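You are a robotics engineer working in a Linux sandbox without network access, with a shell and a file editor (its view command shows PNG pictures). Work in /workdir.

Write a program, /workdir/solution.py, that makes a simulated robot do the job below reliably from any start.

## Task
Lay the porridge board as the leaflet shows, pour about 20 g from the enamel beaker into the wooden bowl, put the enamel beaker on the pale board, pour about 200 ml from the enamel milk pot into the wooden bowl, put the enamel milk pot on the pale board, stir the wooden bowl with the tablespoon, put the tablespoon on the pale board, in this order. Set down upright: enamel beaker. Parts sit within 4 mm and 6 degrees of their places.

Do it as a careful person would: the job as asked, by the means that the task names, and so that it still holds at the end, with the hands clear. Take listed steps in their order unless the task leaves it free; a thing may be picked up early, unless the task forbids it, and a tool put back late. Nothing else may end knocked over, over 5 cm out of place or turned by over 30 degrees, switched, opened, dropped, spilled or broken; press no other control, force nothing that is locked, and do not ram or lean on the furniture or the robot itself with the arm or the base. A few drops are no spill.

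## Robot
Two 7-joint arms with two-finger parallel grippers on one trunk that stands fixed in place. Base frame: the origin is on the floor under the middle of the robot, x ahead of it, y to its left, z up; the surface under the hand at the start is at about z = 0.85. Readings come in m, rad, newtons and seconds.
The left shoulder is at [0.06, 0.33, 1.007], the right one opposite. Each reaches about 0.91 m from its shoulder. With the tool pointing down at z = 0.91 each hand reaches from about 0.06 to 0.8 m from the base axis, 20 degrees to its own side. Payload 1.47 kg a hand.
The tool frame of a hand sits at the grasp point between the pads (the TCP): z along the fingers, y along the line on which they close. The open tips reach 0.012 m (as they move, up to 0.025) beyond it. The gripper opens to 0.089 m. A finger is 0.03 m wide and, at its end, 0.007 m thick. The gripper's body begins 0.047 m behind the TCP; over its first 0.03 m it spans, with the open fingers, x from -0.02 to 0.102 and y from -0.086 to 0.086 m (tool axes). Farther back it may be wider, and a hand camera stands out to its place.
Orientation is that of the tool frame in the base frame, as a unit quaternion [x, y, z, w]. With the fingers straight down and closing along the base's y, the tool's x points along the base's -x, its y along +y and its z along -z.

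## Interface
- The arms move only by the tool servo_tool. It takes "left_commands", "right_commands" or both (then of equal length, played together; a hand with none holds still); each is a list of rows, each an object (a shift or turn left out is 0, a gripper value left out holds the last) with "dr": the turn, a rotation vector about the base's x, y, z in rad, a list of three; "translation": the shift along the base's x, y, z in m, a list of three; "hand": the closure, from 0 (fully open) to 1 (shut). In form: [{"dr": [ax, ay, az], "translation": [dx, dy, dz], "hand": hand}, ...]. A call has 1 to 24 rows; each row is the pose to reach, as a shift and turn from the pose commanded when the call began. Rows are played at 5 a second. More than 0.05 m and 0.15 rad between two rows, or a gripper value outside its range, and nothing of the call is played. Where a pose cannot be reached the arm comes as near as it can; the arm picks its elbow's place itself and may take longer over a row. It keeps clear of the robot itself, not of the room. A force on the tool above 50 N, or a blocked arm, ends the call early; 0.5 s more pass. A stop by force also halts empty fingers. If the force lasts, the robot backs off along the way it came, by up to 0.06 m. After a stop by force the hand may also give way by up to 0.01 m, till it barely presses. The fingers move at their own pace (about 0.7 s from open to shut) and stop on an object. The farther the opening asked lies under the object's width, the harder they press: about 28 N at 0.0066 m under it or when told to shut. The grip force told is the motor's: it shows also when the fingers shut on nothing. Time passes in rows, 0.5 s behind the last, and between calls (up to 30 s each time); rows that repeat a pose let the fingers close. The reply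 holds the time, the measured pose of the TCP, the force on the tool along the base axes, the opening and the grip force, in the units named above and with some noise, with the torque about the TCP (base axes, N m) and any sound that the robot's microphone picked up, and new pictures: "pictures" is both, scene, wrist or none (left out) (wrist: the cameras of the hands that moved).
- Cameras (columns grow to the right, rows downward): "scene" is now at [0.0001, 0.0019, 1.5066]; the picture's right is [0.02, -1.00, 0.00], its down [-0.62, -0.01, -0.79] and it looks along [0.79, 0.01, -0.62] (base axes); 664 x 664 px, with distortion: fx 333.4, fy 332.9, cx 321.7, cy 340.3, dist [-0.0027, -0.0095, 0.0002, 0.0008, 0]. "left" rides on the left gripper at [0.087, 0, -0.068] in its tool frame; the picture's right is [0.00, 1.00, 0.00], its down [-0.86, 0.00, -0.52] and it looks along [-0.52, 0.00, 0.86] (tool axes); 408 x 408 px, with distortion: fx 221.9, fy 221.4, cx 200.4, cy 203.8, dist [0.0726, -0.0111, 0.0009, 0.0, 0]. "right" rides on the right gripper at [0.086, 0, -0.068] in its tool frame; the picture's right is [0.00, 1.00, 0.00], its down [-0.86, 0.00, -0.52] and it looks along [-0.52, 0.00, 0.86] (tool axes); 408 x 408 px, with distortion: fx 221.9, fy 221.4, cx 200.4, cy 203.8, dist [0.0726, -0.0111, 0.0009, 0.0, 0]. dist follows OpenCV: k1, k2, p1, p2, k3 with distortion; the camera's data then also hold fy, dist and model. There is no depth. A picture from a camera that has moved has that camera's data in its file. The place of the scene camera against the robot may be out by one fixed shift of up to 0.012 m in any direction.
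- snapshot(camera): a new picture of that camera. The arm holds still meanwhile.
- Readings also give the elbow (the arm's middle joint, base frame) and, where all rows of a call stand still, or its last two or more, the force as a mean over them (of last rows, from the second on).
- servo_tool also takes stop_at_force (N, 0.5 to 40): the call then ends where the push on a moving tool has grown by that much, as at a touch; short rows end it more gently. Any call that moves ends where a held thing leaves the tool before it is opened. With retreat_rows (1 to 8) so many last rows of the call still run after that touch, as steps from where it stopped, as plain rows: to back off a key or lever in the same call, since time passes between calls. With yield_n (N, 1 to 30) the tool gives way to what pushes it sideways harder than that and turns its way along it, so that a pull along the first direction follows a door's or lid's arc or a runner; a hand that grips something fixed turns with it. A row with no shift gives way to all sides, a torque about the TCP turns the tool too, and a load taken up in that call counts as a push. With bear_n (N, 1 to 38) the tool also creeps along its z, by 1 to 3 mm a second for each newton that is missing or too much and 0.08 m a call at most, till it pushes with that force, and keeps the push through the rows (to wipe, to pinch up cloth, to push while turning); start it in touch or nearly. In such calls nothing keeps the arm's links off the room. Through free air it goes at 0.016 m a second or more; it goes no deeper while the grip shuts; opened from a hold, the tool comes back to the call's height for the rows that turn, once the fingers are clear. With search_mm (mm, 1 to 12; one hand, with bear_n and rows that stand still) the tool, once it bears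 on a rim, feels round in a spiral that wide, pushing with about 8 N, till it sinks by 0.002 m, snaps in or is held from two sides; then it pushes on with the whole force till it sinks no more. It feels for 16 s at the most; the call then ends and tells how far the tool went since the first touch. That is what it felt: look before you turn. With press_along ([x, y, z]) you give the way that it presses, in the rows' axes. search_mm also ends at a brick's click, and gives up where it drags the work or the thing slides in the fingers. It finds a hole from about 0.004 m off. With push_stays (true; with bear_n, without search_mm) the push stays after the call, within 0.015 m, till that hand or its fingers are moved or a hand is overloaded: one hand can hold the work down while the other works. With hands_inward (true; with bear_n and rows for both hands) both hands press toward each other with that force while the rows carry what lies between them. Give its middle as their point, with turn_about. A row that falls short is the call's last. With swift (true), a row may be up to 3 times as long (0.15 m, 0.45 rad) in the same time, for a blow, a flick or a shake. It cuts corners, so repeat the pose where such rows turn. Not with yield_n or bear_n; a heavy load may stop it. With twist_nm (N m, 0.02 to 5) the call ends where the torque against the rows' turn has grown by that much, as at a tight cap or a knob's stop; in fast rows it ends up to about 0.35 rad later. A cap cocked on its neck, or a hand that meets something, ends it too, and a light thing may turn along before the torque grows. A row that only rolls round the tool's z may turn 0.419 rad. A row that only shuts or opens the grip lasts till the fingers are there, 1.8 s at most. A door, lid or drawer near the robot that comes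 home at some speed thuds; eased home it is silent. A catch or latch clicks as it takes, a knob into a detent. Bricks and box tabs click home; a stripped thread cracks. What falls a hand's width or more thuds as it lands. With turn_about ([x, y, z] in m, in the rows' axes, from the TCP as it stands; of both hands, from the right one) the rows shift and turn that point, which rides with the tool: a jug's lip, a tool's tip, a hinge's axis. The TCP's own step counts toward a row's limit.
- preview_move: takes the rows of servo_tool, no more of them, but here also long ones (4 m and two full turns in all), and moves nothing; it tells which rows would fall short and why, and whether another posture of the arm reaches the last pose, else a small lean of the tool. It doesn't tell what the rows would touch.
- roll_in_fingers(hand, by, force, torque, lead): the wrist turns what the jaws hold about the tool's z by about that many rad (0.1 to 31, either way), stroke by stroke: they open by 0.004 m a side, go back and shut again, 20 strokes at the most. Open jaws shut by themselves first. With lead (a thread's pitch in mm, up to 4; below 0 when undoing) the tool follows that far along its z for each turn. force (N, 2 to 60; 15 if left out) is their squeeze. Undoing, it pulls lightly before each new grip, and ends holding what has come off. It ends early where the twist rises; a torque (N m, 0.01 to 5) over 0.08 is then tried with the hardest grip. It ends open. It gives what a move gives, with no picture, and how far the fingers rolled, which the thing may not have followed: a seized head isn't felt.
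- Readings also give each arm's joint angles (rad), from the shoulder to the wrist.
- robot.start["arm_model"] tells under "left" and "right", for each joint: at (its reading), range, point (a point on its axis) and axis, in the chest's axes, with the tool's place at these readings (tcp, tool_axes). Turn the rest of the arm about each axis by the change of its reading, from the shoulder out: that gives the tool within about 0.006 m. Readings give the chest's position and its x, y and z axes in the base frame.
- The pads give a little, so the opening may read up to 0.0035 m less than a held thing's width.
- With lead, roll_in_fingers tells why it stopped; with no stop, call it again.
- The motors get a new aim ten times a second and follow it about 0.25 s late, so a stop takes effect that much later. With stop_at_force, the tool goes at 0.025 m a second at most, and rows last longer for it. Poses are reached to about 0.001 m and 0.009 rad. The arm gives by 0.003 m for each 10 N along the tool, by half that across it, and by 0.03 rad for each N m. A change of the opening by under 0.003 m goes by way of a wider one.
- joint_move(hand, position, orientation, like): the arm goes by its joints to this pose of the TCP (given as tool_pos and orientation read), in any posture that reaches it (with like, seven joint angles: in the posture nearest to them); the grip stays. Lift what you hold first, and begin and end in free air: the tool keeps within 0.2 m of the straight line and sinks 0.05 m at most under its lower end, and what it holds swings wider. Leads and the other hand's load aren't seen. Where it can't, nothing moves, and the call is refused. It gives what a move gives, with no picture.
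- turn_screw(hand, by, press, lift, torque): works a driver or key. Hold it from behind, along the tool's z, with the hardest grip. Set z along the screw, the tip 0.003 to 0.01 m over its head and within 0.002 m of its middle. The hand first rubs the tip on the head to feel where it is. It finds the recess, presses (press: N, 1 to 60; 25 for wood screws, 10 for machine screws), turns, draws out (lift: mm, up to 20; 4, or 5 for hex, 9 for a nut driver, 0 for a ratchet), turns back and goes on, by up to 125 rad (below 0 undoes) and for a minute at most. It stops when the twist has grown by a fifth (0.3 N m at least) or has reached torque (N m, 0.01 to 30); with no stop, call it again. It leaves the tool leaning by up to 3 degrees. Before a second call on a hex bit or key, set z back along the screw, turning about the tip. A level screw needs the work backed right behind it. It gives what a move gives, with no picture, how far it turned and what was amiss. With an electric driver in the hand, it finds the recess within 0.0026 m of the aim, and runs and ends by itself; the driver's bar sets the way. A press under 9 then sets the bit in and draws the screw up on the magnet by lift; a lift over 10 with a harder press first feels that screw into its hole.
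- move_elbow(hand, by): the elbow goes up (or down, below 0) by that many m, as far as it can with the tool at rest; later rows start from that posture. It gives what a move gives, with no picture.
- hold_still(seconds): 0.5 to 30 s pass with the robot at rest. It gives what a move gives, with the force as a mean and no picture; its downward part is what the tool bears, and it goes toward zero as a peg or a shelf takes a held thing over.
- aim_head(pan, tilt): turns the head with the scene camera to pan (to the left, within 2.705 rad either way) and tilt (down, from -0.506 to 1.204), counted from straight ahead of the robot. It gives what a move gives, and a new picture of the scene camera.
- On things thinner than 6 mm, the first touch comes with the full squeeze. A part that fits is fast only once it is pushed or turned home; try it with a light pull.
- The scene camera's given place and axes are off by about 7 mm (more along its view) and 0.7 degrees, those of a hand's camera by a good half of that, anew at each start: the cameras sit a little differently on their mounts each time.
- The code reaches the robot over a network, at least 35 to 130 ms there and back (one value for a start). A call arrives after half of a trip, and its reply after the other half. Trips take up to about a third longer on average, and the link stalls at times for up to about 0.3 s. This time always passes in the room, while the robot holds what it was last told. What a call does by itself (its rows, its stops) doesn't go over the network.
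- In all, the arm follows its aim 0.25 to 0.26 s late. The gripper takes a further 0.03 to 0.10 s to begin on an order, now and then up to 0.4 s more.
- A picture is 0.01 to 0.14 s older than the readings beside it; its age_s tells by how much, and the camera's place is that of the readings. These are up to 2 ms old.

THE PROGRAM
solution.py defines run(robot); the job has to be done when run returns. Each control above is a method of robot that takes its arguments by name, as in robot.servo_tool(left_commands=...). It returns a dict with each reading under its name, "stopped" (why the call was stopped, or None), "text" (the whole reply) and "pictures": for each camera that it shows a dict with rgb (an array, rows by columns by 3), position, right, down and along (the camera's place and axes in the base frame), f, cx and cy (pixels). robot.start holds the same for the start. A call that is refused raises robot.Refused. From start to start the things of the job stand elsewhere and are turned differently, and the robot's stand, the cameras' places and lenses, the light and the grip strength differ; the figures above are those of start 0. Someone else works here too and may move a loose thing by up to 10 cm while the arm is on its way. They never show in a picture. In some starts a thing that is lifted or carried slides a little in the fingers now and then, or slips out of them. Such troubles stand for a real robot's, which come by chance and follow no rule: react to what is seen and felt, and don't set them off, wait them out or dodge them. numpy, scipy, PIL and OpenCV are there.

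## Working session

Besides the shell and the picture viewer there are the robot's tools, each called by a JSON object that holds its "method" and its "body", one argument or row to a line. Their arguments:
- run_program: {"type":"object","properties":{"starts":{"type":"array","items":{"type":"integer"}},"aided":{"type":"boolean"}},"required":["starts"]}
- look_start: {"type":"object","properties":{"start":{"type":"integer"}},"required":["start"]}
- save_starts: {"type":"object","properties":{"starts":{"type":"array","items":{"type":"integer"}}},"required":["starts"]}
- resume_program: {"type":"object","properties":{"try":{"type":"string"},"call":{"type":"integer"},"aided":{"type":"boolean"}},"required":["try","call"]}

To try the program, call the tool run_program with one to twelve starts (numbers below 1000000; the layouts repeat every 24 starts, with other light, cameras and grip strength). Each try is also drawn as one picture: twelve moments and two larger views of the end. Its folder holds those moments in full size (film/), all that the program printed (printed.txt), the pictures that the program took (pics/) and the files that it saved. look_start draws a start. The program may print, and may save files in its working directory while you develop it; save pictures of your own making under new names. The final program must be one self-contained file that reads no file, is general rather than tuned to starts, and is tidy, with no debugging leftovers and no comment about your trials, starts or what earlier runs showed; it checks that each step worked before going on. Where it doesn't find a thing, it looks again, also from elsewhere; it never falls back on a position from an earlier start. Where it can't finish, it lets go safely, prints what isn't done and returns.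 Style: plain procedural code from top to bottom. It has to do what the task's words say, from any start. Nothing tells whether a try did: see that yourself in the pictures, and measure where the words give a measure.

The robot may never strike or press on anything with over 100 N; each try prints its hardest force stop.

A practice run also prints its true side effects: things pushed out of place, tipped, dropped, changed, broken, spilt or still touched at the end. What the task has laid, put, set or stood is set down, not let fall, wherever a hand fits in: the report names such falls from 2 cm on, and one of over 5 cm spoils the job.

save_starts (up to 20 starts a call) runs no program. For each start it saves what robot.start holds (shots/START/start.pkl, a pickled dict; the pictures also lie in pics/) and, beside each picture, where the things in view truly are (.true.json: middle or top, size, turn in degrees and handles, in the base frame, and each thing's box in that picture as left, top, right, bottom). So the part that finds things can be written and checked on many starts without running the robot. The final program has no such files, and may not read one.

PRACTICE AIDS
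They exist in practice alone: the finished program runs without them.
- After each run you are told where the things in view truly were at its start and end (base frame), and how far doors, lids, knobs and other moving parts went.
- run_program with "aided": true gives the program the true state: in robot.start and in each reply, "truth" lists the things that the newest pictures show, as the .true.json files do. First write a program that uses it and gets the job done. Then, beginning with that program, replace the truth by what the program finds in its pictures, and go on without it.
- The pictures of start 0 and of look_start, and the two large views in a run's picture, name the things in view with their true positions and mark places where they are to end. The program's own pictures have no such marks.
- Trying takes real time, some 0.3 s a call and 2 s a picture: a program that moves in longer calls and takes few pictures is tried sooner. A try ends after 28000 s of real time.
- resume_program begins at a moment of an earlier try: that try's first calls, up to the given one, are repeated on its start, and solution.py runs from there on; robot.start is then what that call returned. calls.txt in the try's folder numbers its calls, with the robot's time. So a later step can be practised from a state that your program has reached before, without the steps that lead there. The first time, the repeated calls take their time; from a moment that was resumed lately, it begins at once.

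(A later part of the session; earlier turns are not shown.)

```bash
cd /workdir; cat dev/p5_find.py dev/p6_look.py
```

```text
# ---------------------------------------------------------------- finding things


def support(name, points):
    """Height of the surface on which the thing would stand at each of the points."""
    heights = np.full(len(points), TABLE)
    for slab in SLAB:
        if slab in things and name not in SLAB:
            local = moved(np.linalg.inv(things[slab]), points)[:, :2]
            heights[(np.abs(local) < np.array(SLAB[slab][:2]) / 2).all(1)] = TABLE + SLAB[slab][2]
            if slab == BOARD and name in RECESS:
                heights[np.linalg.norm(local - RECESS[name][:2], axis=1) < 0.008] = TABLE + RECESS[name][2]
    return heights


def lying_jar(x, y, z, yaw):
    """Pose of a jar that lies with its middle over a point and its lid toward yaw."""
    return standing(x, y, z + 0.024, yaw) @ turn(0, np.pi / 2, 0) @ shift(0, 0, -0.026)


def stances(name):
    """The ways in which a thing may lie on a surface, with its middle over the origin."""
    if name in (BOARD, PALE, SPOON):
        return [turn(0, 0, yaw) for yaw in degrees(range(0, 180 if name == PALE else 360, 10))]
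    return [np.eye(4)] + [lying_jar(0, 0, 0, yaw) for yaw in degrees(range(0, 360, 30)) if name in JARS]


def freedom(name):
    """How far a first guess at a resting thing's pose may be out, along and about its own axes."""
    if name in JARS:
        return 0.01, 0.01, 0.006, 0.15, 0.15, 1e-6
    return 0.02, 0.02, 1e-6, 1e-6, 1e-6, 1e-6 if name in WALL else 0.1


def hunt(name, picture, mask, area):
    """The few poses within an area (two corners) at which the picture looks most like the thing."""
    step = 0.012 if name in SLAB else 0.006 if name in (BOWL, POT) else 0.004
    (x0, y0), (x1, y1) = area
    grid = np.mgrid[x0:x1:step, y0:y1:step, 0:1].reshape(3, -1).T
    grid[:, 2] = support(name, grid)
    view, distance = lens(picture), np.linalg.norm(grid - eye(picture)[:3, 3], axis=1).min()
    centres = grid + middle(name, np.eye(4))
    spots, size = pixels(view, centres), mask.shape[0]
    hopeful = (centres @ view[2, :3] + view[2, 3] > 0.04) & (np.abs(spots - size / 2) < 0.55 * size).all(1)
    radius = WALL[name][-1][0] + 0.006 if name in WALL else 0.08 if name in SLAB else 0.015
    width = int(min(2 * radius * picture["matrix"][0, 0] / distance, 120)) + 1
    telling = picture["layers"][LAYERS.index("busy" if STREAKS[name] else PATCHES[name][0][0])]
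    hopeful &= cv2.dilate(telling * mask, np.ones((width, width))).ravel()[gather(mask, spots)] > 120
    for box in state["surroundings"]:
        hopeful &= gap_to_block(grid + 0.01 * UP, *box) > 0.005
    grid = grid[hopeful]
    tiles = np.floor(grid[:, :2] / np.clip(0.17 * distance, 0.024, 0.12)) @ (1000, 1)
    found = []
    for tile in np.unique(tiles):
        places = grid[tiles == tile]
        centre = places.mean(0)
        for stance in stances(name):
            scores, shares = likeness(name, shift(centre) @ stance, picture, mask, places - centre)
            best = np.argmax(scores * (shares > 0.35))
            found.append((scores[best] * (shares[best] > 0.35), shift(places[best]) @ stance))
    poses = []
    for _, pose in sorted(found, key=lambda entry: -entry[0])[:60]:
        if all(apart(pose, kept) > 0.025 or np.linalg.norm(turn_between(pose, kept)) > 1 for kept in poses):
            poses.append(pose)
    return poses[:3]


def rating(name, pose, pictures, masks, slides=np.zeros((1, 3))):
    """Likeness over all pictures that show the place, for each slide."""
    total, weight = 0.0, 0.0
    for picture, mask in zip(pictures, masks):
        if (lens(picture) @ np.append(middle(name, pose), 1))[2] > 0.03:
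            scores, shares = likeness(name, pose, picture, mask, slides)
            total, weight = total + scores * shares ** 2, weight + shares ** 2
    return (total + 0.3 * 0.02) / (weight + 0.02) * np.ones(len(slides))


def polish(name, pose, pictures, masks, free):
    """The pose near this one that the pictures are most like, and how like it they are."""
    axes = [axis for axis in (3, 4, 5) if free[axis] > 0.05]
    slides = np.mgrid[-2:3, -2:3, 0:1].reshape(3, -1).T * (0.005 if name in SLAB else 0.003)
    for scale in (1.0, 0.6, 0.3):
        pivot = shift(middle(name, np.eye(4)))
        angles = np.eye(6)[axes] * scale * (0.22 if name in JARS else 0.07)
        tries = [pose] + [pose @ pivot @ nudge(change) @ np.linalg.inv(pivot) for change in np.r_[angles, -angles]]
        scores = np.array([rating(name, each, pictures, masks, slides * scale) for each in tries])
        which, slide = np.unravel_index(np.argmax(scores), scores.shape)
        pose = shift(slides[slide] * scale) @ tries[which]
    return pose, scores.max()


def with_handle(pose, pictures):
    """The pot's pose, turned to where its red handle shows."""
    handle = np.array([(0.07, 0, 0.087), (0.078, 0, 0.085), (0.085, 0, 0.079), (0.09, 0, 0.066), (0.085, 0, 0.05)])
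    yaws = degrees(range(0, 360, 3))
    points = moved(np.array([pose @ turn(0, 0, yaw) for yaw in yaws]), handle)
    votes = np.zeros(len(yaws))
    for picture in pictures:
        mask, view = open_view(picture, POT, pose), lens(picture)
        paint_out(mask, view, moved(pose, SHAPES[POT][0]))
        index = gather(mask, pixels(view, points))
        red = picture["layers"][LAYERS.index("red")].ravel()[index] / 255
        votes += np.where(mask.ravel()[index], red, 0.35).mean(1)
    votes = sum(np.roll(votes, k) * (3 - abs(k)) for k in range(-2, 3))
    return pose @ turn(0, 0, yaws[np.argmax(votes)])


def upright(name, pose):
    """The pose set straight on the surface under it."""
    centre = middle(name, pose)
    return standing(*centre[:2], support(name, centre[None])[0], yaw_of(pose))


def may_lean(name, pose):
    """Whether a jar is on an edge of one of the boards or of a recess."""
    centre = middle(name, pose)
    recesses = moved(things[BOARD], [RECESS[jar] for jar in JARS])
    return (np.ptp(support(name, centre + ring(0.03, 0, 12))) > 0
            or np.linalg.norm((recesses - centre)[:, :2], axis=1).min() < 0.05)


def sharpen_lying(name, pose, pictures, masks):
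    """A lying jar's pose fitted to the pictures' edges: level, unless it is on an edge and they show otherwise."""
    poses, score = fit({name: polish(name, pose, pictures, masks, freedom(name))[0]}, pictures, {name: freedom(name)})
    centre = middle(name, poses[name])
    level = lying_jar(*centre[:2], support(name, centre[None])[0], np.arctan2(*poses[name][1::-1, 2]))
    levels, agreed = fit({name: level}, pictures, {name: (1e-6, 0.01, 0.01, 0.15, 1e-6, 1e-6)},
                         (0.006, 0.004, 0.003, 0.002))
    debug("   lying", middle(name, poses[name]), round(score, 2), middle(name, levels[name]), round(agreed, 2))
    return poses[name] if may_lean(name, level) and score > agreed + 0.1 else levels[name]


def sharpen(name, pose, pictures, masks):
    """A resting thing's pose fitted to the pictures' edges; a jar may also lie or lean."""
    if name in JARS and tilt_of(pose) > 0.7:
        return sharpen_lying(name, pose, pictures, masks)
    level, free = pose, freedom(BOWL if name in JARS else name)
    for _ in range(2):
        level = polish(name, upright(name, level), pictures, masks, free)[0]
    poses, agreed = fit({name: level}, pictures, {name: free})
    level = poses[name]
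    if name in JARS and may_lean(name, level):
        top = shift(WALL[name][-1][1] * UP)
        starts = [pose] + [shift(0.003 * UP) @ level @ top @ turn(lean) @ np.linalg.inv(top)
                           for lean in ring(0.25, 0, 6)]
        poses, score = max((fit({name: start}, pictures, {name: freedom(name)}) for start in starts),
                           key=lambda each: each[1])
        debug("   lean", round(np.degrees(tilt_of(poses[name])), 1), round(score, 2), round(agreed, 2))
        if tilt_of(poses[name]) > np.radians(7) and score > agreed + 0.1:
            return poses[name]
    return with_handle(level, pictures) if name == POT else level


def stands_out(name, pose, pictures, masks):
    """Whether this is no flat look-alike: the pot's red wall or a jar's label shows, if it is in view at all.

    Near the disc of its own colour in the recess, a jar counts only with its label in view.
    """
    if name not in (POT, *JARS):
        return True
    colour, _, points, facing = PATCHES[name][1]
    matches = []
    for picture, mask in zip(pictures, masks):
        view = lens(picture) @ pose
        index = gather(mask, pixels(view, points[faces(view, points, facing)]))
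        matches += list(picture["layers"][LAYERS.index(colour)].ravel()[index[mask.ravel()[index] > 0]] / 255)
    debug("   wall", name, len(matches), np.round(np.mean(matches or [0]), 2)) if len(matches) < 5 or np.mean(matches) < 0.3 else None
    if len(matches) >= 3:
        return np.mean(matches) > 0.1
    return name == POT or apart(pose, things[BOARD] @ shift(RECESS[name])) > 0.06


def find(name, pictures, area=None, guess=None, scouts=None, least=None):
    """Pose of a thing that the pictures show, at a guessed pose or anywhere in an area; else None.

    The area is searched in the scouts, or else in all of the pictures.
    """
    masks = [open_view(picture, name) for picture in pictures]
    guesses = [] if guess is None else [guess, guess @ turn(0, 0, np.pi)] if name == SPOON else [guess]
    for picture in (scouts or pictures) if area else ():
        mask = open_view(picture, name)
        guesses += [polish(name, pose, [picture], [mask], freedom(name))[0] for pose in hunt(name, picture, mask, area)]
    guesses.sort(key=lambda pose: -rating(name, pose, pictures, masks)[0])
    best, best_score = None, least or LIKE_ENOUGH[name]
    for pose in guesses[:3]:
        pose = sharpen(name, pose, pictures, masks)
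        score = rating(name, pose, pictures, masks)[0]
        debug("   rated", name, round(score, 2), middle(name, pose), round(np.degrees(yaw_of(pose))), round(np.degrees(tilt_of(pose))))
        if score > max(best_score, LIKE_LYING * (tilt_of(pose) > 0.7)) and stands_out(name, pose, pictures, masks):
            best, best_score = pose, score
    return best


# ---------------------------------------------------------------- looking round


def bearing(hand, point):
    """Direction from the hand's shoulder to a point."""
    return np.arctan2(point[1] - 0.33 * SIDE[hand], point[0] - 0.06)


def around(point, reach):
    return np.asarray(point[:2]) - reach, np.asarray(point[:2]) + reach


def look(hand, point, distance=0.25, yaw=None, lean=30, name=None):
    """Picture of a point from the hand's camera, as nearly from the asked side as the arm can manage.

    With a name, views in which other things would hide that thing are avoided.
    """
    yaw = bearing(hand, point) if yaw is None else yaw
    ways, costs = [], []
    for aside in (0, 20, -20, 40, -40, 70, -70):
        for more in (0, 10, -10, 20, -20, 30):
            pose = pointing(yaw + np.radians(aside), np.radians(lean + more))
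            sight = pose[:3, :3] @ (-0.36, 0, 0.93)
            pose[:3, 3] = point - pose[:3, :3] @ CAMERA - distance * sight
            hidden = name and gap_to_tall(point - np.outer(np.arange(0.02, distance, 0.01), sight), name).min() < 0.01
            ways.append([pose])
            costs.append(abs(aside) / 30 + abs(more) / 20 + 2 * bool(hidden))
    for _ in range(2):
        best = choose(hand, ways, costs, OPEN, least=0.008)
        if best and move(hand, ways[best[0]], width=OPEN):
            return take_picture(hand)
        rest(hand)
    return None


def sweep(hand):
    """Points from whose views the hand's camera covers its half of the worktop."""
    return [np.array([x, y * SIDE[hand], TABLE]) for x, y in ((0.66, 0.11), (0.66, 0.34), (0.46, 0.34))]


def search(name, hand=None):
    """Find a thing with the hands' cameras, where it was last and then all over; return the picture of it."""
    last = middle(name, things[name]) if name in things else None
    views = [(each, point, 0.33, None)
             for each in HANDS for point in sweep(each) + [np.array([0.4, 0.1 * SIDE[each], TABLE])]]
    if last is not None:
        hand = hand or ("left" if last[1] > -0.05 else "right")
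        views.sort(key=lambda view: np.linalg.norm(view[1] - last))
        views = [(hand, last, 0.25, None), (hand, last, 0.33, bearing(hand, last) - 0.8 * SIDE[hand])] + views
    for hand, point, distance, yaw in views:
        rest(other(hand))
        picture = look(hand, point, distance, yaw, 52 if name in (POT, *JARS) else 30, name)
        if picture is None:
            continue
        pose = find(name, [picture], guess=things[name], least=SURE) if name in things else None
        pose = find(name, [picture], around(point, 0.2)) if pose is None else pose
        if pose is not None:
            things[name] = pose
            return picture
    raise Trouble(f"the {name} is nowhere to be seen")


def locate(name, hand=None):
    """Find a thing and measure its pose from three sides; return the pictures."""
    for _ in range(3):
        pictures = [search(name, hand)]
        hand, point = pictures[0]["camera"], middle(name, things[name])
        for aside in (-0.7, 0.6):
            yaw = bearing(hand, point) + aside * SIDE[hand]
            lean = 62 if name in (POT, *JARS) else 45
            pictures.append(look(hand, point, 0.22 if name in JARS else 0.25, yaw, lean, name))
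        pictures = [picture for picture in pictures if picture]
        pose = find(name, pictures, guess=things[name])
        if pose is not None:
            things[name] = pose
            if not missing(name, pictures[-1], 0.55):
                break
    debug("located", name, versus(name))
    return pictures


def find_boards():
    """Find both boards with the head's camera, turning the head if need be."""
    for pan, tilt in ((0.0, 0.8), (0.3, 0.6), (-0.3, 0.6), (0.0, 1.0)):
        call("aim_head", pan=pan, tilt=tilt)
        overview = take_picture("scene")
        poses = {name: find(name, [overview], WORKTOP) for name in SLAB}
        if all(pose is not None for pose in poses.values()):
            things.update(poses)
            return overview
    raise Trouble("the two boards are not to be seen")


def survey():
    """Learn how the cameras sit on their mounts, from many views of the boards, and where everything is."""
    for _ in range(3):
        for hand in HANDS:
            rest(hand)
        things.clear()
        state["surroundings"] = []
        overview = find_boards()
        note_surroundings()
        pictures = []
        for hand in HANDS:
            for yaw, lean, distance in ((-1.8, 40, 0.27), (-0.9, 25, 0.3), (0.0, 45, 0.33)):
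                pictures.append(look(hand, things[BOARD][:3, 3], distance, yaw * SIDE[hand], lean))
            pictures += [look(hand, point, 0.3) for point in sweep(hand)]
            rest(hand)
        pictures = [picture for picture in pictures if picture]
        if calibrate(overview, pictures):
            break
    else:
        raise Trouble("the cameras do not agree on where the boards are")
    note_surroundings()
    for name in NAMES[2:]:
        pose = find(name, [overview] + pictures, WORKTOP, scouts=[overview], least=SURE)
        pose = find(name, pictures, WORKTOP) if pose is None else pose
        if pose is not None:
            things[name] = pose
    calibrate(overview, pictures)
    for name in NAMES:
        if name not in things:
            search(name)


def calibrate(overview, pictures):
    """Place the boards by the hands' pictures and fit the cameras' mounts to them; tell whether all pictures agree."""
    seen = things[BOARD][:3, 3]
    for name in SLAB:
        masks = [open_view(picture, name) for picture in pictures]
        for step in (0.008, 0.004):
            slides = np.mgrid[-8:9, -8:9, 0:1].reshape(3, -1).T * step
            things[name] = shift(slides[np.argmax(rating(name, things[name], pictures, masks, slides))]) @ things[name]
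        things[name] = polish(name, things[name], pictures, masks, freedom(name))[0]
    state["errors"]["scene"][:3] += (things[BOARD][:3, 3] - seen) @ overview["pose"][:3, :3]
    boards, agreed = fit({name: things[name] for name in SLAB}, [overview] + pictures,
                         {name: freedom(name) for name in SLAB},
                         (0.016, 0.012, 0.008, 0.006, 0.004, 0.003, 0.003), (*HANDS, "scene"))
    things.update(boards)
    debug("calibrated", round(agreed, 2), *[np.round(1000 * v) for v in state["errors"].values()])
    return agreed > 0.74 and not any(missing(BOARD, picture, 0.55) for picture in [overview] + pictures)


def missing(name, picture, least=0.45):
    """Whether the picture has a free view of the thing's place and does not show the thing there."""
    if (lens(picture) @ np.append(middle(name, things[name]), 1))[2] < 0.03:
        return False
    score, share = likeness(name, things[name], picture, open_view(picture, name, things[name]))
    debug("   there?", name, picture["camera"], "%.2f %.2f" % (score[0], share[0])) if score[0] < least + 0.15 and share[0] > 0.5 else None
    return share[0] > (0.4 if name in SLAB else 0.6) and score[0] < least * (0.5 + 0.5 * share[0])


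def keep_track():
    """Check in the head's picture that everything is where it was; follow what has been moved, and name it."""
    overview, before = take_picture("scene"), dict(things)
    for name in NAMES:
        if name != state["held"] and missing(name, overview, LIKE_STILL[name]):
            pose = find(name, [overview], around(middle(name, things[name]), 0.13), least=SURE)
            debug("moved:", name, None if pose is None else middle(name, pose), versus(name))
            if pose is not None and apart(pose, things[name]) > 0.006:
                things[name] = pose
            if state["held"] is None:
                rest(locate(name)[0]["camera"])
    return [name for name in NAMES if apart(before[name], things[name]) > 0.006]
```

```bash
cd /workdir; cat dev/p7_handle.py
```

```text
# ---------------------------------------------------------------- taking and setting down

# Opening on the way in and out, and the narrowest and widest opening of a proper hold.
FINGERS = {
    BOWL: (0.035, 0.003, 0.012), POT: (0.035, 0.003, 0.014), BEAKER: (0.085, 0.043, 0.057),
    RASPBERRY: (0.066, 0.041, 0.053), HAZELNUT: (0.066, 0.041, 0.053), SPOON: (0.04, 0.005, 0.019),
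}
# The spoon's handle is narrower than this where it is not meant to be gripped.
HANDLE_WIDTH = 0.0143
# Where the pads bear, in the tool frame.
PADS = shift(0, 0, 0.008)
# How far the full pot sags in the fingers.
SAG = np.radians(5.5)
# Heights at which a thing's lowest point clears the boards, the bowl and the pot.
LEVELS = (0.888, 0.938, 0.975)


def grasps(name):
    """Tool poses in the thing's frame at which it can be held, each with a cost."""
    found = []
    if name == SPOON:
        for x, yaw, lean, cost in ((-0.045, 0, 30, 0), (-0.045, 0, 15, 0.3), (-0.045, 0, 42, 0.3), (-0.045, 0, 0, 1),
                                   (-0.045, 180, 0, 1), (-0.065, 180, 20, 1.5)):
            lean = np.radians(lean)
            tip = shift(x, 0, 0.0012 + 0.015 * np.sin(lean)) @ pointing(np.radians(yaw), lean)
            found.append((tip @ shift(0, 0, -tip_reach(0.013)), cost))
        return found
    for yaw in degrees(range(0, 360, 15)):
        if name in JARS:
            leans = (52, 64, 76) if tilt_of(things[name]) > 0.7 else (0, 20, 38, 52)
            found += [(shift(0, 0, 0.036) @ pointing(yaw, np.radians(lean)) @ shift(0, 0, -0.008), abs(lean - 20) / 60)
                      for lean in leans]
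        if name == BEAKER:
            found += [(shift(0, 0, 0.04) @ pointing(yaw, np.radians(lean)) @ shift(0, 0, -0.008), abs(lean - 68) / 25)
                      for lean in (56, 66, 74)]
        for side in (np.pi / 2, -np.pi / 2):
            if name == BOWL:
                rim = turn(0, 0, yaw) @ shift(0.0694, 0, 0.049) @ turn(0, np.radians(17.5), 0)
                found += [(rim @ pointing(side, lean) @ shift(0, 0, -0.01), 2 * lean) for lean in degrees(0, 20)]
            if name == POT and abs(np.cos(yaw)) < 0.75:
                rim = turn(0, 0, yaw) @ shift(0.0515, 0, 0.084)
                found += [(rim @ pointing(side, lean) @ shift(0, 0, -0.008), 1.5 * lean + abs(np.cos(yaw)) / 2)
                          for lean in degrees(0, 20)]
    return found


def away(poses):
    """The two tool poses by which the open fingers leave each of the poses, or come to it in reverse."""
    near = poses @ shift(0, 0, -0.035)
    slope = np.hypot(poses[..., 0, 2], poses[..., 1, 2])
    near[..., 2, 3] += 0.05 * np.maximum(slope - 0.5, 0)
    return np.stack([near, shift(0, 0, 0.03) @ near @ shift(0, 0, -0.01)], -3)


def raised(name, poses, level):
    """The thing's poses lifted, if need be, until its lowest point is at the level."""
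    poses = np.array(poses)
    poses[..., 2, 3] += np.maximum(level - moved(poses, skin(name))[..., 2].min(-1), 0)
    return poses


def carrying(name, start, goals, levels):
    """Ways (as poses of the thing) from a start up to a level, across, and down to each goal; and their costs."""
    poses, costs = goals
    ways = [np.stack([np.broadcast_to(raised(name, start, level), poses.shape), raised(name, poses, level), poses], 1)
            for level in levels]
    swing = np.linalg.norm(turn_between(start, poses), axis=1)
    return np.concatenate(ways), np.concatenate([costs + 0.25 * swing + 4 * (level - levels[0]) for level in levels])


def turned(places, costs, step=30):
    """Goals that are each of the places turned all round, with the places' costs."""
    yaws = np.array([turn(0, 0, yaw) for yaw in degrees(range(0, 360, step))])
    return (np.array(places)[:, None] @ yaws).reshape(-1, 4, 4), np.repeat(costs, len(yaws))


def plan_grasp(hand, name, routes):
    """The best grasp after which the arm can follow one of routes(grip): its tool pose and cost, or None."""
    width, heads = FINGERS[name][0], []
    for grasp, cost in grasps(name):
        pose = things[name] @ grasp
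        head = np.r_[away(pose)[::-1], [pose, shift(0.02 * UP) @ pose]]
        room = clearance(head[None], width, name, None, np.zeros(4, bool)).min()
        failures = sum(misfit(pose, failed) < 0.045 for failed in state["failed"])
        if room > 0.003 and stretch(hand, head).max() < 0.64:
            heads.append((head, np.linalg.inv(grasp), cost + 30 * max(0.02 - room, 0) + 2 * failures))
    ways, costs, grips = [], [], []
    for head, grip, cost in heads:
        poses, route_costs = routes(grip)
        ways.append(np.concatenate([np.broadcast_to(head, (len(poses), 4, 4, 4)), poses @ np.linalg.inv(grip)], 1))
        twist = turn_between(pointing(bearing(hand, head[0, :3, 3])), head[0])
        costs.append(cost + route_costs + 0.15 * np.linalg.norm(twist))
        grips.append(np.broadcast_to(grip, (len(poses), 4, 4)))
    if not ways:
        return None
    ways, costs, grips = map(np.concatenate, (ways, costs, grips))
    best = choose(hand, ways, costs, width, name, grips, range(3, ways.shape[1]))
    return best and (ways[best[0], 2], best[1])


def holding():
    name = state["held"]
    return name is not None and FINGERS[name][1] < read(state["hand"], "width") < FINGERS[name][2]


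def note_looks():
    """Remember the edges in a band round the outline of the thing that has just been gripped."""
    hand, name = state["hand"], state["held"]
    picture, pose = take_picture(hand), tool(hand) @ state["grip"]
    view, mask = lens(picture) @ pose, open_view(picture, name, pose)
    points, normals, _ = contours(view, name)
    seen = points @ view[:, :3].T + view[:, 3]
    band = np.pad(normals, ((0, 0), (0, 1))) * seen[:, 2:] * np.linspace(-6, 6, 7)[:, None, None]
    seen = (seen + band).reshape(-1, 3)
    points = np.linalg.solve(view[:, :3], (seen - view[:, 3]).T).T
    points = points[mask.ravel()[gather(mask, pixels(view, points))] > 0]
    state["looks"] = points, grain_at(picture, pixels(view, points[None]))[0]


def slide(length):
    """How the held thing's pose in the tool changes when it slides down so far.

    Below 0, the beaker's taper presses it out mouth first, and its foot sinks meanwhile.
    """
    if length >= 0:
        return shift(length * tool(state["hand"])[2, :3] * (-1, 0, -1))
    mouth = moved(state["grip"], [WALL[BEAKER][-1][1] * UP])[0]
    sinking = 23 * min(-length, 0.008) * np.sin(tilt_of(things[BEAKER]))
    return shift(mouth - length * state["grip"][:3, 2]) @ turn(0, sinking, 0) @ shift(-mouth)


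def held_fit(picture):
    """How the held thing sits in the fingers: as it did, unless the picture clearly shows that it has slid."""
    pose, (points, grain) = tool(state["hand"]), state["looks"]
    pads = shift(0, 0, 0.02) if state["held"] == SPOON else PADS
    outward = 0.02 if state["held"] == BEAKER else 0
    downward = 0 if state["held"] == BEAKER and tilt_of(things[BEAKER]) > 0.7 else 0.0225
    angles, drops = np.mgrid[-24:25:1.5, -outward:downward + 1e-4:0.00125].reshape(2, -1)
    grips = np.array([slide(drop) @ pads @ turn(0, np.radians(angle), 0) @ np.linalg.inv(pads)
                      for angle, drop in zip(angles, drops)]) @ state["grip"]
    now = grain_at(picture, pixels(lens(picture) @ pose, moved(grips, points)))
    scores = (now * grain).sum((1, 2)) / np.sqrt((now * now).sum((1, 2)) * (grain * grain).sum() + 1e-9)
    scores -= 0.002 * np.abs(angles) + 2 * np.abs(drops)
    best, still = np.argmax(scores), scores[(np.abs(angles) < 2) & (np.abs(drops) < 0.002)].max()
    debug("hold", state["held"], "best %.1f %.4f %.2f still %.2f" % (angles[best], drops[best], scores[best], still))
    return grips[best] if scores[best] > max(still + (0.15 if state["held"] == POT else 0.07), 0.4) else state["grip"]


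def check_hold():
    """Look at the held thing and note how it sits in the fingers; return the picture."""
    hand, name = state["hand"], state["held"]
    if not holding():
        raise Slipped(f"the {name} is not in the fingers")
    picture = take_picture(hand)
    state["grip"] = held_fit(picture)
    things[name] = tool(hand) @ state["grip"]
    debug("   width %.4f" % read(hand, "width"), versus(name))
    return picture


def carry(poses, step=0.03, swing=0.12):
    """Lead the held thing through the poses; where it cannot go on, bring it back the way it came."""
    hand, name = state["hand"], state["held"]
    way = np.array([tool(hand), *(np.asarray(poses) @ np.linalg.inv(state["grip"]))])
    arrived = move(hand, way[1:], step, swing)
    if not arrived and holding():
        way = np.r_[way[:1], between(way[None], step, swing)[0][0]]
        move(hand, way[np.argmin(misfit(way, tool(hand)))::-1])
    things[name] = tool(hand) @ state["grip"]
    if not arrived:
        raise Slipped(f"the {name} could not be carried all the way")


def release():
    """Open the fingers and take the hand clear."""
    hand, name = state["hand"], state["held"]
    things[name] = tool(hand) @ state["grip"]
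    set_fingers(hand, FINGERS[name][0])
    state["held"] = None
    way = away(tool(hand))
    move(hand, [*way, shift(0.03 * UP) @ way[1]], 0.02)


def still_there(name, picture):
    """Whether a picture from close by shows the thing just where it is thought to be."""
    masks = [open_view(picture, name)]
    here = rating(name, things[name], [picture], masks)[0]
    best = polish(name, things[name], [picture], masks, freedom(BOWL))[1]
    debug("   still there?", name, "%.2f %.2f" % (here, best), versus(name))
    return here > 0.5 and best < here + 0.08


def grasp(hand, name, pose, certain):
    """Close the fingers at the pose and lift, unless a last look casts doubt on the thing's place.

    Tell whether the thing is now held.
    """
    place = things[name]
    near, far = away(pose)
    arrived = move(hand, [far], width=FINGERS[name][0])
    if arrived and not (certain or still_there(name, take_picture(hand))):
        return False
    state.update(hand=hand, held=name, grip=np.linalg.inv(pose) @ place)
    if arrived and move(hand, [near], 0.02) and move(hand, [near]) and move(hand, [pose], 0.006, stop_at_force=5):
        set_fingers(hand, 0)
    if not holding() or (name == SPOON and read(hand, "width") < HANDLE_WIDTH):
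        release()
        things[name] = place
        state["failed"].append(pose)
        return False
    debug("grasped", name, read(hand, "width"), (tool(hand) - pose)[:3, 3], versus(name))
    note_looks()
    carry([shift(0.015 * UP) @ place], 0.01)
    if name == POT:
        tangent = np.cross(state["grip"][:3, 2], (0, np.sign(state["grip"][1, 3]), 0))
        state["grip"] = turn(SAG * tangent) @ state["grip"]
    check_hold()
    if name == POT:
        note_looks()
    return True


def fetch(hand, name, routes, cost):
    """Measure a thing's place and grasp it so that one of routes(grip) can follow; tell whether it is held.

    The arm starts from rest unless it finds a grasp of about the given cost from where it has looked.
    """
    doubted = None
    for _ in range(3):
        seen_by = locate(name, hand)[0]["camera"]
        plan = seen_by == hand and plan_grasp(hand, name, routes)
        if not plan or plan[1] > cost + 0.5:
            rest(seen_by)
            plan = plan_grasp(hand, name, routes)
        if not plan:
            return False
        if grasp(hand, name, plan[0], doubted is not None and apart(doubted, things[name]) < 0.003):
            return True
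        doubted = things[name]
    return False


def routes_to(name, goals, _grip):
    """High ways of a thing from where it is to the goals, which are the same for every grip."""
    return carrying(name, things[name], goals, LEVELS[2:])


def best_hand(name, routes, hands):
    """The cost of the best grasp that one of the hands has, and that hand; or None."""
    plans = [(plan_grasp(hand, name, routes), hand) for hand in hands]
    return min(((plan[1], hand) for plan, hand in plans if plan), default=None)


def take(name, routes, hands=HANDS):
    """Take a thing so that one of routes(grip) can follow; if need be, first stand it up or bring it nearer."""
    for _ in range(10):
        for hand in HANDS:
            rest(hand)
        keep_track()
        ways, goals = routes, None
        best = best_hand(name, ways, hands) if tilt_of(things[name]) < 0.7 else None
        if best is None:
            goals = handy_goals(name, routes, hands)
            ways = partial(routes_to, name, goals)
            best = best_hand(name, ways, HANDS)
        if best is None:
            locate(name)
        elif fetch(best[1], name, ways, best[0]):
            if goals is None and tilt_of(things[name]) < 0.7:
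                return
            if not (goals and set_down(lambda: goals)):
                set_aside()
    raise Trouble(f"the {name} could not be taken")


def free_goals(name):
    """Free places on the table in front, where both hands reach well."""
    places, costs = [], []
    for x in (0.3, 0.36, 0.42):
        for y in np.arange(-0.25, 0.4, 0.07):
            points = np.r_[ring(0.1 if name in (SPOON, BOWL, POT) else 0.05, 0, 16), [(0, 0, 0)]] + (x, y, TABLE + 0.01)
            if gap_to_tall(points, name).min() > 0.02 and gap_to_flat(points).min() > 0.009:
                places.append(shift(x, y, TABLE))
                costs.append(8 * np.hypot(x - 0.38, y - 0.15))
    poses, costs = turned(np.reshape(places, (-1, 4, 4))[np.argsort(costs)[:6]], np.sort(costs)[:6])
    if name == SPOON:
        costs = costs + 2 * (1 - poses[:, :2, 0] @ (0.8, -0.6))
    return poses, costs


def handy_goals(name, routes, hands):
    """Free places in front from which, turned as it would be there, one of the hands could use the thing."""
    poses, costs = free_goals(name)
    place, good = things[name], []
    for index in np.argsort(costs)[:30 if name in (POT, SPOON) else 0]:
        things[name] = poses[index]
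        if len(good) < 8 and any(plan_grasp(hand, name, routes) for hand in hands):
            good.append(index)
    things[name] = place
    return (poses[good], costs[good]) if good else (poses, costs)


def set_aside():
    """Set the held thing down on a free place in front."""
    name = state["held"]
    if not set_down(lambda: free_goals(name)):
        raise Trouble(f"there is no room to set the {name} down")


def set_down(goals):
    """Carry the held thing to one of goals(), set it down there and let go; tell whether one was in reach."""
    hand, name = state["hand"], state["held"]
    keep_track()
    for _ in range(4):
        poses, costs = carrying(name, things[name], goals(), LEVELS)
        ways = poses @ np.linalg.inv(state["grip"])
        ways = np.concatenate([ways, away(ways[:, -1])], 1)
        best = choose(hand, ways, costs, FINGERS[name][0], name, state["grip"], range(3), travel=[1], least=0.002)
        if not best:
            return False
        *way, goal = poses[best[0]]
        grip = state["grip"]
        carry(way)
        picture = check_hold()
        if keep_track() or state["grip"] is not grip:
            continue
        if goal[2, 3] > TABLE and name in RECESS:
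            carry([shift(0.02 * UP) @ goal])
            board, doubt = things[BOARD], (0.001, 0.001, 1e-6, 1e-6, 1e-6, 0.005)
            things.update(fit({BOARD: board}, [picture, check_hold()], {BOARD: doubt})[0])
            goal = things[BOARD] @ np.linalg.inv(board) @ goal
        lower(goal)
        release()
        return True
    return False


def lower(goal):
    """Bring the held thing down on the goal until it bears on something."""
    hand, name = state["hand"], state["held"]
    gap = 0.014 if name in RECESS else 0.024
    for _ in range(2):
        carry([shift(gap * UP) @ goal], 0.012, 0.06)
    move(hand, [shift(-(gap + 0.022) * UP) @ tool(hand)], 0.0025, stop_at_force=4)
    height = (tool(hand) @ state["grip"])[2, 3] - goal[2, 3]
    debug("lowered", name, "%.4f" % height, (tool(hand) @ state["grip"] - goal)[:2, 3], state["reading"]["stopped"] is not None)
    if name in JARS and height > 0.005 and goal[2, 3] > TABLE:
        call("servo_tool", **{f"{hand}_commands": [{}] * 5}, bear_n=8, search_mm=4, press_along=(-UP).tolist())
        debug("felt", state["reading"]["text"][:400], (tool(hand) @ state["grip"] - goal)[:3, 3])
```

```bash
cd /workdir; cat dev/p8_steps.py
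```

```text
# ---------------------------------------------------------------- putting things in their places


def pale_goals(name):
    """Places on the pale board, cheapest where they leave most room for the other tools."""
    board = things[PALE] @ turn(0, 0, 0 if things[PALE][0, 1] > 0 else np.pi) @ shift(0, 0, SLAB[PALE][2])
    best = {BEAKER: (0.0, 0.04), POT: (0.1, 0.005), SPOON: (0.05, -0.04)}[name]
    spots = np.array([(x, y) for x in np.arange(-0.13, 0.135, 0.01) for y in np.arange(-0.055, 0.06, 0.01)])
    costs = (10 if name == SPOON else 60) * np.linalg.norm(np.c_[np.abs(spots[:, 0]), spots[:, 1]] - best, axis=1)
    costs += 2.0 * (spots[:, 0] < 0) * (name == POT)
    poses, costs = turned([board @ shift(*spot, 0) for spot in spots], costs, 15 if name == SPOON else 30)
    points = moved(poses, skin(name))
    foot = points[:, skin(name)[:, 2] < 0.01]
    edge = (np.array(SLAB[PALE][:2]) / 2 - np.abs(moved(np.linalg.inv(board), foot)[..., :2])).min((1, 2))
    room = gap_to_tall(points, name).min(1)
    costs = costs + 60 * np.maximum(0.014 - edge, 0) + 60 * np.maximum(0.025 - room, 0)
    order = np.flatnonzero((edge > 0.002) & (room > 0.006))
    order = order[np.argsort(costs[order])]
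    order = np.r_[order[:60], order[60:600:7], order[600::37]]
    return poses[order], costs[order]


def goals_of(name):
    """The poses in which a thing may end, and their costs."""
    if name in RECESS:
        return turned([things[BOARD] @ shift(RECESS[name])], [0.0], 15 if name in JARS else 30)
    return pale_goals(name)


def in_place(name):
    """Whether a thing, as last seen, stands level in its recess or on the pale board."""
    local = np.linalg.inv(things[BOARD if name in RECESS else PALE]) @ things[name]
    if name in RECESS:
        top = moved(local, [WALL[name][-1][1] * UP])[0]
        limit = 0.005 if name in state["placed"] else 0.003
        return np.linalg.norm(top[:2] - RECESS[name][:2]) < limit and tilt_of(local) < 0.1
    return (np.abs(local[:2, 3]) < np.array(SLAB[PALE][:2]) / 2 - 0.015).all() and tilt_of(local) < 0.1


def inspect(name, hand=None):
    """Look whether a thing is in its place."""
    if name in RECESS:
        things.update(fit({BOARD: things[BOARD]}, locate(name, hand), {BOARD: freedom(BOARD)})[0])
    else:
        search(name, hand)
    debug("in place?", name, in_place(name), (np.linalg.inv(things[BOARD if name in RECESS else PALE]) @ things[name])[:3, 3], versus(name), versus(BOARD))
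    return in_place(name)


def put(name):
    """Set a thing, held or not, in its place, until a look shows that it is there."""
    state["placed"].discard(name)
    for _ in range(6):
        try:
            if state["held"] is None:
                take(name, lambda grip: routes_to(name, goals_of(name), grip))
            if not set_down(lambda: goals_of(name)):
                set_aside()
            elif inspect(name, state["hand"]):
                state["placed"].add(name)
                return
        except Slipped as trouble:
            recover(trouble)
    raise Trouble(f"the {name} would not come to its place")


def tidy():
    """Put back whatever has left the place where it was put."""
    for hand in HANDS:
        rest(hand)
    keep_track()
    for name in NAMES:
        if name in state["placed"] and not in_place(name) and not inspect(name):
            put(name)


def recover(trouble):
    """Say what went wrong and get the hand free, setting down whatever it still holds."""
    debug("recover", trouble)
    print(f"Trouble: {trouble}.")
    hand, name = state["hand"], state["held"]
    if name is None:
        return
    try:
        if holding() and name in LIP_PATH and tilt_of(things[name]) > 0.6:
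            tip(0)
        if holding() and name == SPOON and tilt_of(things[name]) > 0.6:
            carry([raised(name, things[name], LEVELS[1])])
        check_hold()
        set_aside()
    except Trouble:
        if holding():
            move(hand, [shift(-0.3 * UP) @ tool(hand)], 0.004, stop_at_force=4)
        if holding() and not state["reading"]["stopped"]:
            raise Trouble(f"the {name} can be set down nowhere and stays in the hand")
        release()
        things[name] = upright(name, things[name])
        rest(locate(name, hand)[0]["camera"])


# ---------------------------------------------------------------- work at the bowl

FLAKE_GRAMS = 20.0
MILK_GRAMS = 203.0
# For each tilt of a vessel (degrees), how far its lip is beyond the bowl's middle and above the bowl's foot.
LIP_PATH = {
    BEAKER: ((0, -0.01, 0.17), (60, 0.01, 0.124), (82, 0.025, 0.096), (90, 0.004, 0.086), (118, 0.006, 0.086)),
    POT: ((0, -0.03, 0.175), (45, 0.02, 0.145), (70, 0.032, 0.11), (88, 0.037, 0.085)),
}
# Grams that the pot weighs after it has run off at a tilt, and those tilts.
POT_KEEPS = ((270, 294, 332, 430), (86, 82, 77, 60))
# Tilts at which nothing comes out.
HELD_BACK = {BEAKER: 82.0, POT: 45.0}
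# Variance (square grams) of a weighing that lasts one second.
WEIGHING_NOISE = 255.0
# Area of the bowl's floor (square millimetres) whose looks change when a gram of flakes lands.
FLAKE_AREA = 850.0


def pouring(name, grip, headings, tilts):
    """Poses (headings x tilts) of a vessel that tips into the bowl toward each heading."""
    tool_axes = np.linalg.inv(grip)
    toward = -tool_axes[:2, 3] if name == POT else tool_axes[:2, 2]
    lip = turn(0, 0, np.arctan2(toward[1], toward[0])) @ shift(WALL[name][-1][0], 0, WALL[name][-1][1])
    angles, aheads, heights = np.transpose(LIP_PATH[name])
    tipped = [shift(np.interp(tilt, angles, aheads), 0, np.interp(tilt, angles, heights)) @ turn(0, np.radians(tilt), 0)
              for tilt in tilts]
    poses = tipped @ np.linalg.inv(lip)
    poses[:, 2, 3] += np.maximum(0.107 - moved(poses @ tool_axes, [CAMERA])[:, 0, 2], 0)
    return np.array([standing(*things[BOWL][:3, 3], heading) for heading in headings])[:, None] @ poses


def stirring(headings, slopes):
    """Poses of the spoon above the bowl and with its tip near the bowl's floor, for each slope and heading."""
    dipped = [shift(0.004, 0, 0.0135) @ turn(0, slope, 0) @ shift(-0.099, 0, -0.014) for slope in slopes]
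    poses = np.array([standing(*things[BOWL][:3, 3], heading) @ pose for pose in dipped for heading in headings])
    return np.stack([shift(0.075 * UP) @ poses, poses, *(shift(step) @ poses for step in ring(0.024, 0, 4))], 1)


def use_routes(name, grip, levels):
    """Ways of a tool from where it is, at one of the levels, to its work at the bowl; and their costs."""
    headings = degrees(range(0, 360, 15))
    if name == SPOON:
        work, costs = stirring(headings, degrees(70, 62, 52)), np.repeat((0, 0.2, 0.6), len(headings))
    else:
        work, costs = pouring(name, grip, headings, [point[0] for point in LIP_PATH[name]]), 0
    ways, costs = carrying(name, things[name], (work[:, 0], costs), levels)
    return np.concatenate([ways, np.tile(work[:, 1:], (len(levels), 1, 1, 1))], 1), costs


def bring_to_bowl(name):
    """Take a tool and hold it over the bowl; return the poses that are planned for its work."""
    take(name, lambda grip: use_routes(name, grip, LEVELS[2:]), ["left"])
    keep_track()
    for _ in range(4):
        hand, grip = state["hand"], state["grip"]
        poses, costs = use_routes(name, grip, LEVELS)
        best = choose(hand, poses @ np.linalg.inv(grip), costs, float(read(hand, "width")), name, grip,
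                      range(poses.shape[1]), travel=[1], least=0.002)
        if not best or not in_place(BOWL):
            break
        carry(poses[best[0], :3], 0.025, 0.1)
        check_hold()
        if not keep_track() and state["grip"] is grip:
            state["heading"] = np.arctan2(*poses[best[0], -1, 1::-1, 2])
            return poses[best[0], 2:]
    raise Slipped(f"the {name} cannot be used as it is held")


def use(name):
    """Do a tool's work at the bowl, taking the tool afresh if it slips."""
    for _ in range(8):
        tidy()
        try:
            poses = bring_to_bowl(name)
            if name == BEAKER:
                pour_flakes()
            elif name == POT:
                pour_milk()
            else:
                stir(*poses[:2])
            return
        except Slipped as trouble:
            recover(trouble)
    raise Trouble(f"the {name} could not be used")


def tip(tilt, shakes=0):
    """Tip the held vessel over the bowl from its present tilt to this one (degrees), then shake it lengthwise."""
    name = state["held"]
    now = np.degrees(tilt_of(things[name]))
    stride = 1.3 if name == POT and tilt > HELD_BACK[POT] else 6.5
    tilts = np.linspace(now, tilt, 2 + int(abs(tilt - now) / stride))[1:]
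    poses = pouring(name, state["grip"], [state["heading"]], tilts)[0]
    strokes = [poses[-1] @ shift(0, 0, stroke) for stroke in [-0.016, 0.016] * shakes + [0, 0] * bool(shakes)]
    carry([*poses, *strokes], 0.04)
    if not holding():
        raise Slipped(f"the {name} is not in the fingers")


def floor_pattern():
    """Tip the beaker back and look at the bowl's floor: its fine pattern by the millimetre, and where it is in view."""
    tip(HELD_BACK[BEAKER])
    picture = check_hold()
    grid = np.dstack([*np.mgrid[-50:51, -50:51] / 1000, np.full((101, 101), 0.012)])
    spots = np.float32(pixels(lens(picture) @ things[BOWL], grid))
    mask = picture["inside"].copy()
    paint_out(mask, lens(picture), moved(things[BEAKER], SHAPES[BEAKER][0]))
    shown = np.float32(cv2.remap(mask, spots, None, cv2.INTER_NEAREST))
    logs = np.log(np.maximum(cv2.remap(picture["rgb"], spots, None, cv2.INTER_LINEAR), 0) + 8) * shown[..., None]
    level = cv2.GaussianBlur(logs, (0, 0), 6) / (cv2.GaussianBlur(shown, (0, 0), 6)[..., None] + 1e-6)
    return logs - level, (cv2.erode(shown, np.ones((3, 3))) > 0) & (np.linalg.norm(grid[..., :2], axis=2) < 0.047)


def landed(before, after):
    """Roughly how many grams of flakes have landed between two patterns of the bowl's floor."""
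    near, shown = np.ones((3, 3)), before[1] & after[1]
    change = np.maximum(after[0] - cv2.dilate(before[0], near), cv2.erode(before[0], near) - after[0]).max(2)
    changed = cv2.morphologyEx(np.uint8((change > 0.08) & shown), cv2.MORPH_OPEN, np.ones((2, 2)))
    return -np.log(1 - changed.sum() / (shown.sum() + 100)) * np.pi * 47 ** 2 / FLAKE_AREA


def pour_flakes():
    """Shake the flakes out in small lots.

    The camera tells roughly how much each lot was, and long weighings at the wrist correct the sum: a Kalman filter
    keeps the beaker's first weight, the grams poured and the true grams for each gram seen.
    """
    hand, pattern = state["hand"], floor_pattern()
    if "flakes" not in state:
        state["flakes"] = np.array([weigh(hand, 720), 0.0, 1.05]), np.diag([WEIGHING_NOISE / 720, 0.0, 0.06])
        debug("beaker weighs", state["flakes"][0][0])
    values, spread = state["flakes"]
    tilt = 93 + 0.2 * values[1]
    for _ in range(300):
        lack = FLAKE_GRAMS - values[1]
        if np.sqrt(spread[1, 1]) > max(0.95, lack / 3.5):
            scale = np.array([1.0, -1.0, 0.0])
            gain = spread @ scale / (scale @ spread @ scale + WEIGHING_NOISE / 30)
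            grams = weigh(hand, 30)
            values += gain * (grams - scale @ values)
            spread -= np.outer(gain, scale @ spread)
            debug("   weighed %.1f" % grams, values, np.sqrt(np.diag(spread)))
        elif lack < 0.5 or tilt > 125:
            break
        elif (np.linalg.inv(state["grip"]) @ PADS)[2, 3] < 0.028:
            raise Slipped(f"the {BEAKER} has slid too far in the fingers")
        else:
            tip(tilt, 2 if lack > 4 else 1)
            before, pattern = pattern, floor_pattern()
            seen = landed(before, pattern)
            step = np.array([[1, 0, 0], [0, 1, seen], [0, 0, 1]])
            values[:] = step @ values
            spread[:] = step @ spread @ step.T + np.diag([0, 0.004 + 0.05 * seen + 0.05 * seen ** 2, 0.0005 * seen])
            debug("   lot at %.1f seen %.2f" % (tilt, seen), values, np.sqrt(np.diag(spread)), "grip %.4f" % (np.linalg.inv(state["grip"]) @ PADS)[2, 3])
            tilt += 0.7 * max(1 - seen / np.clip(lack / 5, 0.3, 1.4), -3)
    debug("flakes poured", values, np.sqrt(np.diag(spread)))
    tip(0)
    check_hold()
    if abs(values[1] - FLAKE_GRAMS) > 6:
        raise Trouble(f"{values[1]:.0f} g came out of the {BEAKER}")
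    print(f"Poured {values[1]:.1f} g from the {BEAKER}.")


def pour_milk():
    """Pour nearly all that is asked in one go, then top up, weighing the pot in between."""
    hand = state["hand"]
    tip(HELD_BACK[POT])
    if "full pot" not in state:
        state["full pot"] = weigh(hand, 90)
    full = state["full pot"]
    tilt = np.interp(full - MILK_GRAMS, *POT_KEEPS)
    for _ in range(10):
        tip(tilt)
        call("hold_still", seconds=1.0)
        tip(HELD_BACK[POT])
        lack = MILK_GRAMS - (full - weigh(hand, 45))
        debug("milk at %.1f full %.1f lack %.1f" % (tilt, full, lack))
        if lack < 7:
            break
        tilt += min(lack / 7, 8)
    tip(0)
    if abs(lack) > 25:
        raise Trouble(f"{MILK_GRAMS - lack:.0f} g came out of the {POT}")
    check_hold()
    print(f"Poured {MILK_GRAMS - lack:.0f} g from the {POT}.")


def stir(above, low):
    """Dip the spoon to just over the bowl's floor, lead it round and round, and let it drip off."""
    hand, height = state["hand"], 0.0
    carry([shift(0.025 * UP) @ low], 0.015)
    if not move(hand, [low @ np.linalg.inv(state["grip"])], 0.004, stop_at_force=2.5):
        height = (tool(hand) @ state["grip"])[2, 3] - low[2, 3] + 0.005
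    debug("dipped", height, versus(SPOON))
    circle = [shift(step) @ low for step in ring(0.024, height, 12)]
    for _ in range(4):
        carry(circle * 2)
        check_hold()
    carry([shift(height * UP) @ low, above], 0.012)
    call("hold_still", seconds=4)
    check_hold()


# ---------------------------------------------------------------- the job

STEPS = [(f"lay the {name} on the {BOARD}", put, name) for name in RECESS] + [
    (f"pour 20 g from the {BEAKER}", use, BEAKER), (f"put the {BEAKER} on the {PALE}", put, BEAKER),
    (f"pour 200 ml from the {POT}", use, POT), (f"put the {POT} on the {PALE}", put, POT),
    (f"stir the {BOWL}", use, SPOON), (f"put the {SPOON} on the {PALE}", put, SPOON)]


def run(robot):
    state.clear()
    state.update(robot=robot, reading=robot.start, arms=robot.start["arm_model"],
                 chest=shift(robot.start["chest position"]), errors={each: np.zeros(6) for each in (*HANDS, "scene")},
                 hand="left", held=None, placed=set(), heading=0.0, surroundings=[], failed=[])
    things.clear()
    open_steps = [text for text, _, _ in STEPS] + ["check that everything is still in its place"]
    try:
        survey()
        debug_all()
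        for _, step, name in STEPS:
            debug("STEP", open_steps[0])
            step(name)
            print(f"Done: {open_steps.pop(0)}.")
        inspect(BOWL)
        tidy()
        print(f"Done: {open_steps.pop(0)}.")
    except (Trouble, robot.Refused) as trouble:
        try:
            recover(trouble)
        except (Trouble, robot.Refused) as further:
            print(f"While letting go: {further}.")
    for hand in HANDS:
        if state["held"] is None or hand != state["hand"]:
            rest(hand)
    for text in open_steps:
        print(f"Not done: {text}.")
```

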